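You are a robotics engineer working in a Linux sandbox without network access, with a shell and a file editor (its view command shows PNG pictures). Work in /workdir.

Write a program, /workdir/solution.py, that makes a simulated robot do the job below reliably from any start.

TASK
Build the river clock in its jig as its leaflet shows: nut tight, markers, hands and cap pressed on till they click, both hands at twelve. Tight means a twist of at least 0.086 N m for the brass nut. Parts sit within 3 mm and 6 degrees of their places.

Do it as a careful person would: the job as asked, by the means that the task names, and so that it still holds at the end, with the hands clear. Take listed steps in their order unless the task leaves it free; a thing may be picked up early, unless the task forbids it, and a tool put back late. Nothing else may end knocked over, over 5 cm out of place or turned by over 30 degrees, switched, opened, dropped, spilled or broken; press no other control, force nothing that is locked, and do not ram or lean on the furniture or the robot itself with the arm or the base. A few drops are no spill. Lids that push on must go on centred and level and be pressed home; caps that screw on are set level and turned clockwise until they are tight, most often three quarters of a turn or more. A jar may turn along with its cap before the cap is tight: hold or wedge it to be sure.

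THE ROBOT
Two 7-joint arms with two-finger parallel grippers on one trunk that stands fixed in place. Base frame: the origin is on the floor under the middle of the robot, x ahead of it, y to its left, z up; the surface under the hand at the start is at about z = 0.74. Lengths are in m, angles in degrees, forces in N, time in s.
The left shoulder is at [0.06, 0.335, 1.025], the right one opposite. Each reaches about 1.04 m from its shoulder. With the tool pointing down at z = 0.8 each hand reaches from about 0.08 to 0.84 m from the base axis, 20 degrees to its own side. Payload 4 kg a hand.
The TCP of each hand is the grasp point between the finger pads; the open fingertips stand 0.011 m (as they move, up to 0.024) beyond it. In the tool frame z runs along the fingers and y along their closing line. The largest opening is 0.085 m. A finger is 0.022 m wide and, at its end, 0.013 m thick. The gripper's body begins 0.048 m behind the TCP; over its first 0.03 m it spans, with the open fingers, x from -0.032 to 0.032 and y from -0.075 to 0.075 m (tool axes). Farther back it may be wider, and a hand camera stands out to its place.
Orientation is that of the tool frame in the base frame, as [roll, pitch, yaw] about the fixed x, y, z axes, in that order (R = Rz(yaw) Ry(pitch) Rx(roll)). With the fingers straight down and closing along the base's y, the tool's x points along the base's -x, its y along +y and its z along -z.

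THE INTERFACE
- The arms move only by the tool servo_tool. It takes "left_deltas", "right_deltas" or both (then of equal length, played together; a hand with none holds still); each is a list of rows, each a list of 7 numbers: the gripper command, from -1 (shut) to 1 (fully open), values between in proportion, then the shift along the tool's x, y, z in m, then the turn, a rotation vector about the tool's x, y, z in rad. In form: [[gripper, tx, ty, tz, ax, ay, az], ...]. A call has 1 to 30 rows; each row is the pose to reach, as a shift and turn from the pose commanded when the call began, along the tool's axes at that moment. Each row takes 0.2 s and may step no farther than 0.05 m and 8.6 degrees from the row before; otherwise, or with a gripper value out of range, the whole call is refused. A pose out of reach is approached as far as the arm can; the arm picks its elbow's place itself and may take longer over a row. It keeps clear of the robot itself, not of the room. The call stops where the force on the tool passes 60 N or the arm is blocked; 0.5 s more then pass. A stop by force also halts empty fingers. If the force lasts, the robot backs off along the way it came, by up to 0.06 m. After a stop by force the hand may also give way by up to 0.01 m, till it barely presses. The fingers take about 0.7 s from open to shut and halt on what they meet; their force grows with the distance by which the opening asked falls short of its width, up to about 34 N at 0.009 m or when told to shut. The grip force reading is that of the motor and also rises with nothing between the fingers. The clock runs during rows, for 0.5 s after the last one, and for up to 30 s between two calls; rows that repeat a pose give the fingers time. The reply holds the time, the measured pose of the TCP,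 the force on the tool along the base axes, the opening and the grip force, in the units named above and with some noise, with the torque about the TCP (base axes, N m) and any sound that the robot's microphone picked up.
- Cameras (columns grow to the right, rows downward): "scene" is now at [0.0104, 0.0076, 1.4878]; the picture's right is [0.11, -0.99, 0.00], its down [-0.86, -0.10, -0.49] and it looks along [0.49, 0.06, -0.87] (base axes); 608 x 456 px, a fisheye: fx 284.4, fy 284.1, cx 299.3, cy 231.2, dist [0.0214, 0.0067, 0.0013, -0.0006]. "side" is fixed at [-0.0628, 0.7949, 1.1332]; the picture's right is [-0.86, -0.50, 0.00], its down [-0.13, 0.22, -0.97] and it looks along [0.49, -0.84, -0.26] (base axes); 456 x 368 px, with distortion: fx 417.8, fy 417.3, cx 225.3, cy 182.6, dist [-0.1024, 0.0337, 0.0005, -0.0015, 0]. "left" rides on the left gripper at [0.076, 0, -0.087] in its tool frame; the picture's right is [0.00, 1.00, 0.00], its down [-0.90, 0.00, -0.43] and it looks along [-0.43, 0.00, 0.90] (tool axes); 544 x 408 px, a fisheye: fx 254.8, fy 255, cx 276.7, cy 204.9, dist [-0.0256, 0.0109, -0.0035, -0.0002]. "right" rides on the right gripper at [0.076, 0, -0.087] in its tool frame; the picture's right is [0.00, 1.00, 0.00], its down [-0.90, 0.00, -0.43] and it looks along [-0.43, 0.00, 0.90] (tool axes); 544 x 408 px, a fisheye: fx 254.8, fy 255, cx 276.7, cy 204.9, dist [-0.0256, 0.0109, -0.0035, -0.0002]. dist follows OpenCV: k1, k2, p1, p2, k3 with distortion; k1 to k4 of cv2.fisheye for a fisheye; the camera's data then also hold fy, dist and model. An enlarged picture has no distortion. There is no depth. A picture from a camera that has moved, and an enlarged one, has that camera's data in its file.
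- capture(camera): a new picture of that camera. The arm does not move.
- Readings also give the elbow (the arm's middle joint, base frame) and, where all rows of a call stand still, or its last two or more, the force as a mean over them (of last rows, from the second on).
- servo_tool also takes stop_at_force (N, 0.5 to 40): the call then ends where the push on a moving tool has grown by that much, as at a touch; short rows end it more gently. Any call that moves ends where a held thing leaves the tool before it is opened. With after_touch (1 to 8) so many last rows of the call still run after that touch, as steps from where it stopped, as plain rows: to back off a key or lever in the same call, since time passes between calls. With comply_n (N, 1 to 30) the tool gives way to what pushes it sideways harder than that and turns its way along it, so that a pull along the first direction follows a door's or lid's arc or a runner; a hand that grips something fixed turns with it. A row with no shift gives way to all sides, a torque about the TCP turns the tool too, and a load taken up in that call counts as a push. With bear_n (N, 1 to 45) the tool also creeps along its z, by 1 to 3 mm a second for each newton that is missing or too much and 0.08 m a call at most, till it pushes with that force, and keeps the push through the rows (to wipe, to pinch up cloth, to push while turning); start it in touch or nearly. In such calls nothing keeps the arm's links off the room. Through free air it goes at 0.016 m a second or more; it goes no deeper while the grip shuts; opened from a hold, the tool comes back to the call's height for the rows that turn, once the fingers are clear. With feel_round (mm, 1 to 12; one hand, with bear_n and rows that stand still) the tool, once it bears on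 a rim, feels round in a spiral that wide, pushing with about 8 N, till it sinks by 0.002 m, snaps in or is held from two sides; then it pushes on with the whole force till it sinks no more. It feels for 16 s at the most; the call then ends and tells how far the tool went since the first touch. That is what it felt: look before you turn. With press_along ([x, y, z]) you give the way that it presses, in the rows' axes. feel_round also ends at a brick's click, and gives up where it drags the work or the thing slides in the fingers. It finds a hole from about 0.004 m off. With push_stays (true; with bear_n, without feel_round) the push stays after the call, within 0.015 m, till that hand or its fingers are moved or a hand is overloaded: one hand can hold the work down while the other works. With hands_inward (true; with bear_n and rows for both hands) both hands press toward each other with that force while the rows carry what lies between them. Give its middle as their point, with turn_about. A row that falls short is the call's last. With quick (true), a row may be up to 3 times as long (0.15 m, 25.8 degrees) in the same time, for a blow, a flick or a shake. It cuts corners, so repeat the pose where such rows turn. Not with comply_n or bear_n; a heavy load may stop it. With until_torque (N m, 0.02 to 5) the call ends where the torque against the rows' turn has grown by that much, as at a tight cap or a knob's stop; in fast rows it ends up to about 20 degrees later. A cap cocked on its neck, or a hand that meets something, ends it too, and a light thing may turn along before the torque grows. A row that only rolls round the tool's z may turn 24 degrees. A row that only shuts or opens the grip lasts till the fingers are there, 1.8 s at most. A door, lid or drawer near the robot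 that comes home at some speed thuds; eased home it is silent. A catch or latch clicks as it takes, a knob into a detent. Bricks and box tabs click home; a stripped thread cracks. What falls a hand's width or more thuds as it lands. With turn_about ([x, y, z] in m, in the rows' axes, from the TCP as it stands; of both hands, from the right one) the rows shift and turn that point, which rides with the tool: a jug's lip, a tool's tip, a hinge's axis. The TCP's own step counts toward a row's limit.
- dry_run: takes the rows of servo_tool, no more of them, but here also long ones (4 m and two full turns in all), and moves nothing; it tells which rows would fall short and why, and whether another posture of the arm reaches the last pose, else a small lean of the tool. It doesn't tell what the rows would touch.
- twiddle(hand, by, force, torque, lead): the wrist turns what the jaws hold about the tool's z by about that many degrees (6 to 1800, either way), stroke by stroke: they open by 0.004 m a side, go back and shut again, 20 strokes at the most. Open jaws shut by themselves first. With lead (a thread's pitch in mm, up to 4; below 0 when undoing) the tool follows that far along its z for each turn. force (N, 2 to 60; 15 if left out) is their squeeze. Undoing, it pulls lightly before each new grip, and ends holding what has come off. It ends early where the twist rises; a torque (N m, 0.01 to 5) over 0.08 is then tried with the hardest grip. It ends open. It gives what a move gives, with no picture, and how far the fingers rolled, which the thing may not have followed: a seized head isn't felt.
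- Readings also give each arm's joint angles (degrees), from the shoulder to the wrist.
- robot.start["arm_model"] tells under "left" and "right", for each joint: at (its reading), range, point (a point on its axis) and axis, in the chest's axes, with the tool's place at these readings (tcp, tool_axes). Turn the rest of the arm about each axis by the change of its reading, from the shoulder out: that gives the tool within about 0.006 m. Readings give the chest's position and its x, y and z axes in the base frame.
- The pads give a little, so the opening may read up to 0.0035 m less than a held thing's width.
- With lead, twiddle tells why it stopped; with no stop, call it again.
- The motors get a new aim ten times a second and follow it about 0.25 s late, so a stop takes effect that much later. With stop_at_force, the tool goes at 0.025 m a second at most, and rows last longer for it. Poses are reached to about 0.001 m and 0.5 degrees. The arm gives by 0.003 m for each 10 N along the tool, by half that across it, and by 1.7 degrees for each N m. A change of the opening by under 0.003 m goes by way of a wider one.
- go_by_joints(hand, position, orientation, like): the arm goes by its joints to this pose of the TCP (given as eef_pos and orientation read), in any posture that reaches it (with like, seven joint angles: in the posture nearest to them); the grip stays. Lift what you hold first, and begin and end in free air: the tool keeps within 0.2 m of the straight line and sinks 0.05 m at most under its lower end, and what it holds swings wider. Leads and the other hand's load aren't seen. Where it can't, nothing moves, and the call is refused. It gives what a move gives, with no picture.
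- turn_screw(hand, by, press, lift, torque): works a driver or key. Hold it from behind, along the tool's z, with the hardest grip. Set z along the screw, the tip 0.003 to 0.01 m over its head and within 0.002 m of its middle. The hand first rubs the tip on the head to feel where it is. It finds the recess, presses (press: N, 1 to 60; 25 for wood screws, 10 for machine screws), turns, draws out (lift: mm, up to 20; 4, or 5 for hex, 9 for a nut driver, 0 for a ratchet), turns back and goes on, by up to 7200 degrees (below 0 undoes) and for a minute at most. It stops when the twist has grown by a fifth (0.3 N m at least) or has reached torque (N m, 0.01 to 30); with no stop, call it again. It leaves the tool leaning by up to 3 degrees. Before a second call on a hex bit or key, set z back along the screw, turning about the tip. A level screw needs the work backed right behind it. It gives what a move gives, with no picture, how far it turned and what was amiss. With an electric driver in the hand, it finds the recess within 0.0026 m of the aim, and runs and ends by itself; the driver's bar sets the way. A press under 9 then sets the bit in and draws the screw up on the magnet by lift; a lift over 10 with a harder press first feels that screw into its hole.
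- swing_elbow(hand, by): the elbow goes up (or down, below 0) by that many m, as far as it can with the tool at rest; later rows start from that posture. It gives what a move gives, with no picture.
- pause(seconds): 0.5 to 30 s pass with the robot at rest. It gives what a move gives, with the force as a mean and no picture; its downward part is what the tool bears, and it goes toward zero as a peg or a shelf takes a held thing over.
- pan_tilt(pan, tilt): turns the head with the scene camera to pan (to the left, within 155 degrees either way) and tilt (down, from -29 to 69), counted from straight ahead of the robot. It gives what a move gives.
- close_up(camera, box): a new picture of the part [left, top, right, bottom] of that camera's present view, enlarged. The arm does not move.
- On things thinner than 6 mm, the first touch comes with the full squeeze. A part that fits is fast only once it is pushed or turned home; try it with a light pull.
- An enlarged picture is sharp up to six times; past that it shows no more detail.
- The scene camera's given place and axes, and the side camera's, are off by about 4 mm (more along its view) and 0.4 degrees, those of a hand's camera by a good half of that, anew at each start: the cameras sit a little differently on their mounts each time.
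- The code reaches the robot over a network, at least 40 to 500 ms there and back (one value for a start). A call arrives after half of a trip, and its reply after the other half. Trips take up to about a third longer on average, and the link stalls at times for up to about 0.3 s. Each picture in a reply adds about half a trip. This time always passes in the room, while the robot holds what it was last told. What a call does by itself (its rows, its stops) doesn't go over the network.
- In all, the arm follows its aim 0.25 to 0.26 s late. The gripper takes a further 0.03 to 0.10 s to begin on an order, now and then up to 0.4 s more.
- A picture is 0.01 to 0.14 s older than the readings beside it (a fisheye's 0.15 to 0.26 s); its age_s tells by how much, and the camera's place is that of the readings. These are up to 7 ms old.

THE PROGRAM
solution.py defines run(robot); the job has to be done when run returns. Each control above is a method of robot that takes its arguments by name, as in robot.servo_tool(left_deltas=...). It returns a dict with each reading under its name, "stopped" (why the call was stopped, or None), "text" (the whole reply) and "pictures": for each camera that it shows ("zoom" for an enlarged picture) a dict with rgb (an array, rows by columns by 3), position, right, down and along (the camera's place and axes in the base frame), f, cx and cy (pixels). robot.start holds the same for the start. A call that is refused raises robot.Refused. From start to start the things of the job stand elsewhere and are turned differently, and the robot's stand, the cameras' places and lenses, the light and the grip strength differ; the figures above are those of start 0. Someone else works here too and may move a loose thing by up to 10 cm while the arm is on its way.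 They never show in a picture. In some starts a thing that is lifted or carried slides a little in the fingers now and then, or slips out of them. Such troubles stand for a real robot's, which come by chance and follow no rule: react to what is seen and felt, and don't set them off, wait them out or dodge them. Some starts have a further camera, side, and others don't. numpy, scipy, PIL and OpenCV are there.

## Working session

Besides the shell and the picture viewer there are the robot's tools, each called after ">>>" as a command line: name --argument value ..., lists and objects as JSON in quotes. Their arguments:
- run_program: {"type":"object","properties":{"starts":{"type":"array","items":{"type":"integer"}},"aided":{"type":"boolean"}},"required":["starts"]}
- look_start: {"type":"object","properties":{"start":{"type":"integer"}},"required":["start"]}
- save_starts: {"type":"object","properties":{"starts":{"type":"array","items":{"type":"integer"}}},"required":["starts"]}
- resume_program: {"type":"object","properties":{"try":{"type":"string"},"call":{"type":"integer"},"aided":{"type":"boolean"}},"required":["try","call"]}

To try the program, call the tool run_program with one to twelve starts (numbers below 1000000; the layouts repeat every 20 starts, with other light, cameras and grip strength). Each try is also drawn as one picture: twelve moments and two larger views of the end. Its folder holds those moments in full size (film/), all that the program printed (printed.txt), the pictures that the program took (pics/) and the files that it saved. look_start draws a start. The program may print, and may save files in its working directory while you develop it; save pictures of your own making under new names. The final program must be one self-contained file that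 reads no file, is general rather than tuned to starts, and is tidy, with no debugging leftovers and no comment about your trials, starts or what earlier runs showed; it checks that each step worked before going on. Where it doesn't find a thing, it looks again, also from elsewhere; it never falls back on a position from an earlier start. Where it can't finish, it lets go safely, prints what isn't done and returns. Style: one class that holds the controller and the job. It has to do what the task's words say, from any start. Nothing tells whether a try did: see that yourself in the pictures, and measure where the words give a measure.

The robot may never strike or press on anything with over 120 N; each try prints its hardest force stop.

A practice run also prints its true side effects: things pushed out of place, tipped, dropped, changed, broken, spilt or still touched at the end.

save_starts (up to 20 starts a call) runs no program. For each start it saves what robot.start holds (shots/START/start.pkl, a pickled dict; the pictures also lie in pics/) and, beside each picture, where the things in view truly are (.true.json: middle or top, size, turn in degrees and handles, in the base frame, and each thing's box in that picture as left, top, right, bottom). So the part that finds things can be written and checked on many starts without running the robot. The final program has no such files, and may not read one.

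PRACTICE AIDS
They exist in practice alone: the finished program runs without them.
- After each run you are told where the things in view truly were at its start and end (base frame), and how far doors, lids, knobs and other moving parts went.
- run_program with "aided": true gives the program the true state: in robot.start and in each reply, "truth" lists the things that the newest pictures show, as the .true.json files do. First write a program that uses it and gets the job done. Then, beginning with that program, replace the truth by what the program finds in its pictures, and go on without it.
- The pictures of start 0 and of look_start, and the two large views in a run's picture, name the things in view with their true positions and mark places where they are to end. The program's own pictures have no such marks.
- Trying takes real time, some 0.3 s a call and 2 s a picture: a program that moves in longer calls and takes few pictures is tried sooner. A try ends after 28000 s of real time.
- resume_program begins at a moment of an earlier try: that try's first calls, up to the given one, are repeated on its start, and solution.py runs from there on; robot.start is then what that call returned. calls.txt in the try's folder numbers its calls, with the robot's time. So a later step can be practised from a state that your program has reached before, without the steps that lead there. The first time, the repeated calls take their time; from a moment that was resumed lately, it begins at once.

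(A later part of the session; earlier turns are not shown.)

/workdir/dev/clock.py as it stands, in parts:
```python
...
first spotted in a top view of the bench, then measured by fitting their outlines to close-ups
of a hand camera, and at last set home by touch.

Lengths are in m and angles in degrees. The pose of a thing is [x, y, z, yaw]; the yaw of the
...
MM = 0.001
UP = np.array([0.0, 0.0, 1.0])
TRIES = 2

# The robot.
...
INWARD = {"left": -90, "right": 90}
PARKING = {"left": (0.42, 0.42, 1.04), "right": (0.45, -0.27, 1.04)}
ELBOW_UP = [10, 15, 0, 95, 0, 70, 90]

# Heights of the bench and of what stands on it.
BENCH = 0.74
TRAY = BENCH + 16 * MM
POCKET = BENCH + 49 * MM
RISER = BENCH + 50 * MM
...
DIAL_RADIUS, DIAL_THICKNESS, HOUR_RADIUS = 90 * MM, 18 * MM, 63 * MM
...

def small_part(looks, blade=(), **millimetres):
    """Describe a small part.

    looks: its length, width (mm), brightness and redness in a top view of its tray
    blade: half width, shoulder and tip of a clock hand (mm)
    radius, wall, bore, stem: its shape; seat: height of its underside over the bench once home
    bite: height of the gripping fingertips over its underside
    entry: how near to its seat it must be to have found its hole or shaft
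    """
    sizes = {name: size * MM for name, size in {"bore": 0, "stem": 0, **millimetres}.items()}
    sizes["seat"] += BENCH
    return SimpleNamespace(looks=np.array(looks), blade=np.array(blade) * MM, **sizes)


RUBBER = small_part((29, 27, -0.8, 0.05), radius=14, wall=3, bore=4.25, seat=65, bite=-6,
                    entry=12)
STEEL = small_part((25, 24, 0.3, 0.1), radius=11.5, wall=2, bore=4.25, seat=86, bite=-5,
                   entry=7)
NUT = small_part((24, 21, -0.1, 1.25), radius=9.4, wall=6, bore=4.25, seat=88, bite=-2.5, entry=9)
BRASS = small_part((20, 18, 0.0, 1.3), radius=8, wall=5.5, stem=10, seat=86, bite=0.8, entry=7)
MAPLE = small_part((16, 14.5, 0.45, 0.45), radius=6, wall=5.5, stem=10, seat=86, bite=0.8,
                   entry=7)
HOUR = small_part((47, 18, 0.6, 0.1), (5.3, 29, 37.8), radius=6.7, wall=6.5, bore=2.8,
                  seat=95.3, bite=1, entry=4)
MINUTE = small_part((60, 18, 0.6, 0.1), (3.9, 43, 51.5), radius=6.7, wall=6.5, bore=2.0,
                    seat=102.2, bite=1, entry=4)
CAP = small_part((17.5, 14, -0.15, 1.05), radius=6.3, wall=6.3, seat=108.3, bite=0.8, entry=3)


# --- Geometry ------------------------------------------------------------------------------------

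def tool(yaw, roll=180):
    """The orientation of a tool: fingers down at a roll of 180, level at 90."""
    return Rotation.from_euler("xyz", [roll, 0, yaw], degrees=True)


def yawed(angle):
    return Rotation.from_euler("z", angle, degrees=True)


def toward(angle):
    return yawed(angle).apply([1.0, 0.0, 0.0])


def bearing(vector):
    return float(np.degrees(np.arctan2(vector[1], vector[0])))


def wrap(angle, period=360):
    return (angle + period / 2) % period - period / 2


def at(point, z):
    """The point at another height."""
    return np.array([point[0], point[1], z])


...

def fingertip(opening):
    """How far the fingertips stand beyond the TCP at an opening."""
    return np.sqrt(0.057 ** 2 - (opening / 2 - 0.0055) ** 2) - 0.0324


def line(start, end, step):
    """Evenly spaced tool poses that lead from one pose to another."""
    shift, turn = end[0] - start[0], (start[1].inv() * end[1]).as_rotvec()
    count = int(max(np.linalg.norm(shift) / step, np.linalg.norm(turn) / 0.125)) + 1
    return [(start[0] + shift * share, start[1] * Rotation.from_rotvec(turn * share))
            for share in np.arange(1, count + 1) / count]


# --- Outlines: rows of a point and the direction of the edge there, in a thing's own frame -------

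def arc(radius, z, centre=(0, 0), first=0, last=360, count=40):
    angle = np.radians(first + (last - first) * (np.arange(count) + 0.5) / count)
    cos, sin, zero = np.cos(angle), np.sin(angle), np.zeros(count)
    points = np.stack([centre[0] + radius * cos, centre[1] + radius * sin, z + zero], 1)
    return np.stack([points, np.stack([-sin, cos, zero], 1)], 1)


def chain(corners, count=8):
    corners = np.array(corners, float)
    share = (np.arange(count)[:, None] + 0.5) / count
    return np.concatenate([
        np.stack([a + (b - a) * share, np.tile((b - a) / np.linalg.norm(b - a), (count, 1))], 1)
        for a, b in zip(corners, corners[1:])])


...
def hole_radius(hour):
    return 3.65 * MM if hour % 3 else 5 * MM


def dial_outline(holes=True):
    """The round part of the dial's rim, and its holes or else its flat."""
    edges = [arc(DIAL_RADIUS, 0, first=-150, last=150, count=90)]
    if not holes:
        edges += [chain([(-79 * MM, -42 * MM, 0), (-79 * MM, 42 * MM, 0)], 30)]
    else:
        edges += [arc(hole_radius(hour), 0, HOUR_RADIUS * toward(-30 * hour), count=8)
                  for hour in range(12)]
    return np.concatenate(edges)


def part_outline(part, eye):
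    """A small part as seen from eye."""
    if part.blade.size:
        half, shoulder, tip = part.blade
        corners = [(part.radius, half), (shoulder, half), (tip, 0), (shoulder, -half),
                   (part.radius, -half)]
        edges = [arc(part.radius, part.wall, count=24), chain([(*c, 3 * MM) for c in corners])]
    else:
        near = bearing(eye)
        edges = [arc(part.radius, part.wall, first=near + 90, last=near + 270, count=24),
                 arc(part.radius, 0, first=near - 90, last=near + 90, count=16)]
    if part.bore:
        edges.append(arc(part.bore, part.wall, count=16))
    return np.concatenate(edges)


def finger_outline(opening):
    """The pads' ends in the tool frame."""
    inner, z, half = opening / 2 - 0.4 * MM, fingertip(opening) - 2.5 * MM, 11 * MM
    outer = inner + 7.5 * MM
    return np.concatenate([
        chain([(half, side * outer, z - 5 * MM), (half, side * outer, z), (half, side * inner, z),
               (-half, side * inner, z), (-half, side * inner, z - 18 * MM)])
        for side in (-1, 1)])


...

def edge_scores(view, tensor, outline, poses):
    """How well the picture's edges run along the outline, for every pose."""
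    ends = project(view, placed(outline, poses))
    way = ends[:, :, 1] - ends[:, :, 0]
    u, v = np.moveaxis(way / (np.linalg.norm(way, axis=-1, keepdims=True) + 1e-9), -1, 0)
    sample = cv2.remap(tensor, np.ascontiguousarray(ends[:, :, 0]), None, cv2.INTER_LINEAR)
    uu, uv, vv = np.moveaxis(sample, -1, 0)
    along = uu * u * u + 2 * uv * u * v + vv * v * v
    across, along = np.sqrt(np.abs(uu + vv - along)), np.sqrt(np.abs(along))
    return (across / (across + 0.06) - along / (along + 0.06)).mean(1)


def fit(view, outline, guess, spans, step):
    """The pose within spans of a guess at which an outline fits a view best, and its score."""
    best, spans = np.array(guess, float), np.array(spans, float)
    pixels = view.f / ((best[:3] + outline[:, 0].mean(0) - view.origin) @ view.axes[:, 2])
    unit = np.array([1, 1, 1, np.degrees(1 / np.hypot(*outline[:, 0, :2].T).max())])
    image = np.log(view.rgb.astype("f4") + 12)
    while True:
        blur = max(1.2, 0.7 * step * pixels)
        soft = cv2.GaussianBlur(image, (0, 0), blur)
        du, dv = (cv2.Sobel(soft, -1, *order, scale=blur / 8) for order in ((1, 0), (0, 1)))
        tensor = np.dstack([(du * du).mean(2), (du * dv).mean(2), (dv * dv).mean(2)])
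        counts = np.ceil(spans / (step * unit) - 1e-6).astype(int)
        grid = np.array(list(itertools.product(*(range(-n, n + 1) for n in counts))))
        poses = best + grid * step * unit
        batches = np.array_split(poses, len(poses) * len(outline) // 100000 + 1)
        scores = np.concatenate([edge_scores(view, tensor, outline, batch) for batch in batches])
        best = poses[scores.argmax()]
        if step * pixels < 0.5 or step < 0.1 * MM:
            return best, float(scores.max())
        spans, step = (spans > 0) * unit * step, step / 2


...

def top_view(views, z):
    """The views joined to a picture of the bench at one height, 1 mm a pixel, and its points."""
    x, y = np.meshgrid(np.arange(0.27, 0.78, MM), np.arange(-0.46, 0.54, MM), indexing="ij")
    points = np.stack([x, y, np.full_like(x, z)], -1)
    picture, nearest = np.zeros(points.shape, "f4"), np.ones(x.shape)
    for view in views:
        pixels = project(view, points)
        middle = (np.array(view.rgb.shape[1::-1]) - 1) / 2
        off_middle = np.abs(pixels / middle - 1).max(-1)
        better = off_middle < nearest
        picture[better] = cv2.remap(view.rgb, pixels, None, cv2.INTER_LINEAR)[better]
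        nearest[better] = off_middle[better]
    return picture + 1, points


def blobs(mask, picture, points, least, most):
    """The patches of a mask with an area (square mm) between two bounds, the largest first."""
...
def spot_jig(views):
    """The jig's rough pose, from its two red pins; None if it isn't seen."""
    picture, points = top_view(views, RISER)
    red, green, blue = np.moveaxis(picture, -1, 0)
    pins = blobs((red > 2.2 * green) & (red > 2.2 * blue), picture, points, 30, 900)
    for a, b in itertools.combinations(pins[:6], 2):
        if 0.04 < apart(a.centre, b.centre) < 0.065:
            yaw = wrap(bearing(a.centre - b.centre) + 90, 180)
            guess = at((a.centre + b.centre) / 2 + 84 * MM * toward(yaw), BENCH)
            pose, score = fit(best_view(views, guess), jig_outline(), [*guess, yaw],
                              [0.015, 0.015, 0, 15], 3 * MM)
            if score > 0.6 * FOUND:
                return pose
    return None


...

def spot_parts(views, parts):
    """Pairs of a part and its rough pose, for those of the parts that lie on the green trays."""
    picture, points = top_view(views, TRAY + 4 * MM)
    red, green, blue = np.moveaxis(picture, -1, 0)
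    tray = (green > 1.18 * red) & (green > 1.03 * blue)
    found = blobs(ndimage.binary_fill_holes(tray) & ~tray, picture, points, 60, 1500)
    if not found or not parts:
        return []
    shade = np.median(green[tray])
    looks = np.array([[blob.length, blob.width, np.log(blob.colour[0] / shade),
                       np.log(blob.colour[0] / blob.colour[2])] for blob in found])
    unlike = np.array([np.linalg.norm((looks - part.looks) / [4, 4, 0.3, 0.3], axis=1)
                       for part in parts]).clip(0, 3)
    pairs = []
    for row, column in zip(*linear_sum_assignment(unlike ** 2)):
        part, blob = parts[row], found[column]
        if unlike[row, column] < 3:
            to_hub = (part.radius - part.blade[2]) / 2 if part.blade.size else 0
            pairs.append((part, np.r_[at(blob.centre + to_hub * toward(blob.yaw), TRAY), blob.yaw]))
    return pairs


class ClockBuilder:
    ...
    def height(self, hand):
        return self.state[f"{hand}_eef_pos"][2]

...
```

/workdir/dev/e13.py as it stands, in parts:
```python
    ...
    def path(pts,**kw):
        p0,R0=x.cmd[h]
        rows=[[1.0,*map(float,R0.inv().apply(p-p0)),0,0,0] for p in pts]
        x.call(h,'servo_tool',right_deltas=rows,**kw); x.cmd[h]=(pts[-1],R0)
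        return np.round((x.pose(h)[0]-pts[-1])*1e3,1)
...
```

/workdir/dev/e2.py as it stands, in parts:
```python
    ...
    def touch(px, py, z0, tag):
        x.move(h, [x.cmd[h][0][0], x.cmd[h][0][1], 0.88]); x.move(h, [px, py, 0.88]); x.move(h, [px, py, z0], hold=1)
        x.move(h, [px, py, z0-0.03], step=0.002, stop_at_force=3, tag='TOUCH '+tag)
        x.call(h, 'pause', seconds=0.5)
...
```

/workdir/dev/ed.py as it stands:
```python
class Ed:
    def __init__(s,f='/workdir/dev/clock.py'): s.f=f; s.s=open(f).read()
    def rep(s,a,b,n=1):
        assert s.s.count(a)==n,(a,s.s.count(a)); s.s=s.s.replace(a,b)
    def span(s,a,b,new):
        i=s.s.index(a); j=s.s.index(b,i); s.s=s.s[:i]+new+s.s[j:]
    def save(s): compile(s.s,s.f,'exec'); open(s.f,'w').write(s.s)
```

```bash
cd /workdir; cp dev/clock.py dev/clock_v2.py; cat > /tmp/e1.py <<'E'
import sys; sys.path.insert(0,'/workdir/dev')
from ed import Ed
e=Ed()
e.rep('''of a hand camera, and at last set home by touch.
''','''of a hand camera, and at last set home by touch. A part that slips out of the fingers is found
by what has changed in the pictures, stood up again and then set like any other.
''')
e.rep('TRIES = 2\n','TRIES = 8\n')
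e.rep('''ELBOW_UP = [10, 15, 0, 95, 0, 70, 90]
''','''ELBOW_UP = [10, 15, 0, 95, 0, 70, 90]
LEAN_YAW, LEAST_LEAN, MOST_LEAN = 133, -20, 55
''')
e.rep('''TRAY = BENCH + 16 * MM
''','''BOARD = BENCH + 8 * MM
HOLDER = BENCH + 14 * MM
TRAY = BENCH + 16 * MM
''')
e.span('def small_part(','# --- Geometry','''def small_part(looks, blade=(), **millimetres):
    """Describe a small part. Its origin lies under its head or hub, on its axis.

    looks: its length, width (mm), brightness and redness in a top view of its tray
    blade: half width, shoulder and tip of a clock hand (mm)
    radius, wall, bore: the shape of its head or hub; top: its height with chamfer or dome
    stem, shank: length and radius of a marker's stem
    seat: height of its origin over the bench once it is home
    bite: height of the gripping fingertips over its origin
    entry: how near to its seat it must be to have found its hole or shaft
    """
    sizes = {"bore": 0, "stem": 0, "shank": 0, "top": millimetres["wall"], **millimetres}
    part = SimpleNamespace(looks=np.array(looks), blade=np.array(blade) * MM,
                           **{name: size * MM for name, size in sizes.items()})
    part.seat += BENCH
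    part.drums = [(part.radius, 0, part.wall), (part.shank, -part.stem, 0)][:2 if part.stem else 1]
    part.middle = np.array([part.blade[2] - part.radius if blade else 0, 0,
                            part.wall - part.stem]) / 2
    return part


RUBBER = small_part((29, 27, -0.8, 0.05), radius=14, wall=3, bore=4.25, seat=65, bite=-6, entry=12)
STEEL = small_part((25, 24, 0.3, 0.1), radius=11.5, wall=2, bore=4.25, seat=86, bite=-5, entry=7)
NUT = small_part((24, 21, -0.1, 1.25), radius=9.4, wall=6, bore=4.25, seat=88, bite=-2.5, entry=9)
BRASS = small_part((20, 18, 0.0, 1.3), radius=8, wall=5.5, top=7, stem=10, shank=4.6, seat=86,
                   bite=0.8, entry=7)
MAPLE = small_part((16, 14.5, 0.45, 0.45), radius=6, wall=5.5, top=7, stem=10, shank=3.3, seat=86,
                   bite=0.8, entry=7)
HOUR = small_part((47, 18, 0.6, 0.1), (5.3, 29, 37.8), radius=6.7, wall=6.5, bore=2.8, seat=95.3,
                  bite=1, entry=4)
MINUTE = small_part((60, 18, 0.6, 0.1), (3.9, 43, 51.5), radius=6.7, wall=6.5, bore=2.0,
                    seat=102.2, bite=1, entry=4)
CAP = small_part((17.5, 14, -0.15, 1.05), radius=6.3, wall=6.3, top=8, seat=108.3, bite=0.8,
                 entry=3)


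''')
e.span('def tool(','def yawed','''def tool(yaw, lean=0):
    """The orientation of a tool whose fingers point down, and by a lean toward its camera."""
    return Rotation.from_euler("xyz", [180, -lean, yaw], degrees=True)


''')
e.rep('''def toward(angle):''','''def tumbled(yaw, tilt):
    """The orientation of a part whose top is tilted toward its yaw."""
    return Rotation.from_euler("ZY", [yaw, tilt], degrees=True)


def toward(angle):''')
e.rep('''def fingertip(opening):''','''def through(eye, point, z):
    """Where the line of sight from an eye through a point reaches a height."""
    return eye + (point - eye) * (z - eye[2]) / (point[2] - eye[2])


def fingertip(opening):''')
e.span('def line(','# --- Outlines','''def line(hand, corners, step):
    """Evenly spaced tool poses along some others; the wrist turns the way that it has room for."""
    middle, poses = np.array([180, 0, INWARD[hand] / 2]), []
    for (start, first), (end, last) in zip(corners, corners[1:]):
        a, b = (middle + wrap(turn.as_euler("xyz", degrees=True) - middle) for turn in (first, last))
        count = int(max(np.linalg.norm(end - start) / step, np.linalg.norm(b - a) / 7)) + 1
        poses += [(start + (end - start) * share,
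                   Rotation.from_euler("xyz", a + (b - a) * share, degrees=True))
                  for share in np.arange(1, count + 1) / count]
    return poses


def block(centre, top, radius=0, half=(0, 0), yaw=0, bottom=0):
    """An obstacle: an upright box, widened all round by a radius."""
    return SimpleNamespace(centre=np.array(centre[:2]), top=top, bottom=bottom, radius=radius,
                           half=np.array(half), axes=yawed(yaw).as_matrix()[:2, :2])


def part_block(part, pose):
    return block(pose[:3] + part.middle[0] * toward(pose[3]), pose[2] + part.top, part.radius,
                 (part.middle[0], 0), pose[3], pose[2])


def beside(obstacle, points):
    """The level distance of points from an obstacle, below 0 inside it."""
    out = np.abs((points[..., :2] - obstacle.centre) @ obstacle.axes) - obstacle.half
    return np.linalg.norm(out.clip(0), axis=-1) + out.max(-1).clip(None, 0) - obstacle.radius


def overlap(obstacles, points):
    """How deep points lie in the obstacles, with a margin at their sides."""
    z = points[..., 2]
    return np.max([np.min([2.5 * MM - beside(one, points), one.top - z, z - one.bottom], 0)
                   for one in obstacles], 0).clip(0)


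def gripper_hull(gap):
    """Points of the gripper and its camera in tool axes, from the middle between the fingertips."""
    inner = gap / 2 / MM
    sections = [(0, 11, inner, inner + 10), (7, 11, inner, inner + 13), (16, 11, inner, inner + 13),
                (30, 12, inner, inner + 20), (50, 20, 0, inner + 38), (72, 34, 0, 70),
                (100, 40, 0, 70), (140, 48, 0, 60), (200, 50, 0, 50), (270, 55, 0, 55)]
    points = [(x, side * y, -back) for back, deep, near, far in sections for side in (-1, 1)
              for x in (-deep, 0, deep) for y in np.linspace(near, far, 3)]
    points += itertools.product((70, 100), (-30, 0, 30), (-90, -130, -180))
    return np.array(points) * MM


''')
e.rep('''def dial_outline(holes=True):
    """The round part of the dial's rim, and its holes or else its flat."""
    edges = [arc(DIAL_RADIUS, 0, first=-150, last=150, count=90)]
    if not holes:
        edges += [chain([(-79 * MM, -42 * MM, 0), (-79 * MM, 42 * MM, 0)], 30)]
    else:
        edges += [arc(hole_radius(hour), 0, HOUR_RADIUS * toward(-30 * hour), count=8)
                  for hour in range(12)]
    return np.concatenate(edges)
''','''def marker(hour):
    return MAPLE if hour % 3 else BRASS


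def dial_outline(marked=False):
    """The round part of the dial's rim, and its holes or the markers in them."""
    edges = [arc(DIAL_RADIUS, 0, first=-150, last=150, count=90)]
    for hour in range(12):
        radius, z = (marker(hour).radius, 3 * MM) if marked else (hole_radius(hour), 0)
        edges.append(arc(radius, z, HOUR_RADIUS * toward(-30 * hour), count=8))
    return np.concatenate(edges)


def blade_outline(part):
    half, shoulder, tip = part.blade
    corners = [(part.radius, half), (shoulder, half), (tip, 0), (shoulder, -half),
               (part.radius, -half)]
    return chain([(*corner, 3 * MM) for corner in corners])
''')
e.rep('''    """A small part as seen from eye."""
    if part.blade.size:
        half, shoulder, tip = part.blade
        corners = [(part.radius, half), (shoulder, half), (tip, 0), (shoulder, -half),
                   (part.radius, -half)]
        edges = [arc(part.radius, part.wall, count=24), chain([(*c, 3 * MM) for c in corners])]
''','''    """An upright small part as seen from eye."""
    if part.blade.size:
        edges = [arc(part.radius, part.wall, count=24), blade_outline(part)]
''')
e.rep('''def finger_outline(''','''def tumbled_outline(part, turn, eye):
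    """What is seen from eye of a small part that lies any way, about its middle, in base axes."""
    eye = turn.inv().apply(eye) / np.linalg.norm(eye)
    merged = 50 if part.blade.size else 0
    edges = [blade_outline(part)] if part.blade.size else []
    for radius, low, high in part.drums:
        count = round(2 * np.pi * radius / MM)
        edges += [arc(radius, high, count=count),
                  arc(radius, low, first=merged, last=360 - merged, count=count)]
        edges += [chain([at(radius * toward(bearing(eye) + side), z) for z in (low, high)],
                        round((high - low) / MM)) for side in (-90, 90)]
    if part.bore:
        edges.append(arc(part.bore, part.wall * (eye[2] > 0), count=round(6 * part.bore / MM)))
    edges = np.concatenate(edges)
    rays = edges[:, :1] + np.array([[0.7], [1.5], [3], [5], [8], [12]]) * MM * eye
    aside, z = np.hypot(rays[..., 0], rays[..., 1]), rays[..., 2]
    hidden = np.any([(aside < radius - 0.1 * MM) & (low + 0.1 * MM < z) & (z < high - 0.1 * MM)
                     for radius, low, high in part.drums], (0, 2))
    length = np.linalg.norm(np.cross(edges[:, 1], eye), axis=1) * ~hidden
    edges = edges[np.diff(np.floor(np.cumsum(length)), prepend=0) > 0]
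    return (edges - [part.middle, [0, 0, 0]]) @ turn.as_matrix().T


def finger_outline(''')
e.rep('''def edge_scores(''','''def edge_tensor(view, blur):
    """The squares of a picture's gradients, at a blur in pixels."""
    blur = max(1.2, blur)
    soft = cv2.GaussianBlur(np.log(view.rgb.astype("f4") + 12), (0, 0), blur)
    du, dv = (cv2.Sobel(soft, -1, *order, scale=blur / 8) for order in ((1, 0), (0, 1)))
    return np.dstack([(du * du).mean(2), (du * dv).mean(2), (dv * dv).mean(2)])


def edge_scores(''')
e.span('    image = np.log(view.rgb.astype("f4") + 12)\n    while True:','        counts = np.ceil','''    while True:
        tensor = edge_tensor(view, 0.7 * step * pixels)
''')
e.rep('''def top_view(views, z):''','''def fit_tumbled(views, part, guess):
    """How a small part lies near a guess of its middle, from two views."""
    def match(middle, yaw, tilt):
        turn, spots, scores, counts = tumbled(yaw, tilt), [], [], []
        grid = np.mgrid[-span:span + 1, -span:span + 1, :1, :1].reshape(4, -1).T * step
        for view, tensor in zip(views, tensors):
            outline = tumbled_outline(part, turn, view.origin - middle)[::thinning]
            tried = edge_scores(view, tensor, outline, grid + [*middle, 0])
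            spots.append(middle + grid[tried.argmax(), :3])
            scores.append(tried.max())
            counts.append(len(outline) * thinning)
        slopes = [(view.origin - spot) / (view.origin - spot)[2] for view, spot in zip(views, spots)]
        gap, closing = spots[0] - spots[1], slopes[0] - slopes[1]
        rise = -(gap @ closing) / (closing @ closing)
        miss = np.linalg.norm(gap + rise * closing)
        middle = np.mean(spots, 0) + rise * np.mean(slopes, 0)
        evidence = (np.array(scores) - 0.15) @ counts - 2 * max(0, miss / MM - 2)
        return SimpleNamespace(evidence=evidence, score=np.mean(scores), middle=middle, yaw=yaw,
                               tilt=tilt, up=turn.apply(UP), origin=middle - turn.apply(part.middle))

    tilts = (0, 180) if part.blade.size else range(0, 91 if part.bore else 181, 18)
    found = [SimpleNamespace(middle=guess, yaw=yaw, tilt=tilt) for tilt in tilts
             for yaw in (range(0, 360, 15) if tilt % 180 or part.blade.size else [0])]
    for step, span, thinning, turns, kept in ((1.5 * MM, 8, 2, [0], 6), (0.8 * MM, 3, 1, [-9, 0, 9], 3),
                                              (0.4 * MM, 4, 1, [-4, 0, 4], 1)):
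        tensors = [edge_tensor(view, 0.7 * step * view.f / np.linalg.norm(view.origin - guess))
                   for view in views]
        found = sorted((match(one.middle, one.yaw + yaw, one.tilt + tilt) for one in found
                        for yaw in turns for tilt in turns), key=lambda one: -one.evidence)[:kept]
    return found[0]


def top_view(views, z):''')
e.rep('''def spot_parts(views, parts):''','''def tray_green(picture):
    red, green, blue = np.moveaxis(picture, -1, 0)
    return (green > 1.18 * red) & (green > 1.03 * blue)


def spot_trays(views, stock):
    """The markers' holder and the parts board, as obstacles."""
    holes = np.array([pose[:2] for part, pose in stock if part.stem])
    middle, sides, yaw = cv2.minAreaRect((holes / MM).astype("f4"))
    holder = block(np.array(middle) * MM, HOLDER, half=(np.array(sides) / 2 + 22) * MM, yaw=yaw)
    picture, points = top_view(views, BOARD)
    boards = blobs(tray_green(picture) & (beside(holder, points) > 6 * MM), picture, points,
                   8000, 60000)
    return [holder] + [block(board.centre, BOARD, half=(board.length * MM / 2, board.width * MM / 2),
                             yaw=board.yaw) for board in boards]


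def spot_changes(view, earlier, known):
    """Points in line of sight with what a view shows and an earlier one from there didn't.

    known: the parts that have been set, with their poses
    """
    (picture, points), (before, _) = top_view([view], TRAY), top_view([earlier], TRAY)
    now, then = (cv2.GaussianBlur(np.log(one + 12), (0, 0), 1) for one in (picture, before))
    near = np.ones((3, 3), "u1")
    change = np.maximum(now - cv2.dilate(then, near), cv2.erode(then, near) - now).max(-1)
    mask = (change > 0.12) & ~tray_green(picture) & (picture[..., 1] > 1) & (before[..., 1] > 1)
    for part, pose in known:
        behind = through(view.origin, points, pose[2] + part.top / 2)
        mask &= beside(part_block(part, pose), behind) > 3 * MM
    mask = ndimage.binary_closing(mask, np.ones((3, 3)))
    return [blob.centre for blob in blobs(mask, picture, points, 40, 2500)]


def spot_parts(views, parts):''')
e.rep('''    red, green, blue = np.moveaxis(picture, -1, 0)
    tray = (green > 1.18 * red) & (green > 1.03 * blue)
    found = blobs(''','''    tray = tray_green(picture)
    found = blobs(''')
e.rep('shade = np.median(green[tray])','shade = np.median(picture[tray][:, 1])')
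e.rep('''    return eye + (point - eye) * (z - eye[2]) / (point[2] - eye[2])''','''    return eye + (point - eye) * (z - eye[2]) / (point[..., 2:] - eye[2])''')
e.rep('''            to_hub = (part.radius - part.blade[2]) / 2 if part.blade.size else 0
            pairs.append((part, np.r_[at(blob.centre + to_hub * toward(blob.yaw), TRAY), blob.yaw]))
''','''            yaw = blob.yaw if part.blade.size else 90 if part.stem else 120
            pairs.append((part, np.r_[at(blob.centre - part.middle[0] * toward(yaw), TRAY), yaw]))
''')
e.rep('''    """Pairs of a part and its rough pose, for those of the parts that lie on the green trays."""''','''    """Pairs of a part and its rough pose, for those of the parts that lie on the green trays.

    The yaw of a round part is the one to grip it with.
    """''')
e.save()
E
python3 /tmp/e1.py; grep -n "line(" dev/clock.py | grep -v outline
```

```text
148:def line(hand, corners, step):
614:        return self.follow(hand, line(self.aim[hand], end, step), **options)
630:        poses = [pose for a, b in zip(corners, corners[1:]) for pose in line(a, b, step)]
646:            self.follow(hand, line((place, turn), clear, 5.1 * MM)
647:                        + line(clear, (at(place, z), turn), 0.025))
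1101:        self.follow("right", line((place, turn), (place, yawed(-140) * turn), MM), bear_n=4)
```

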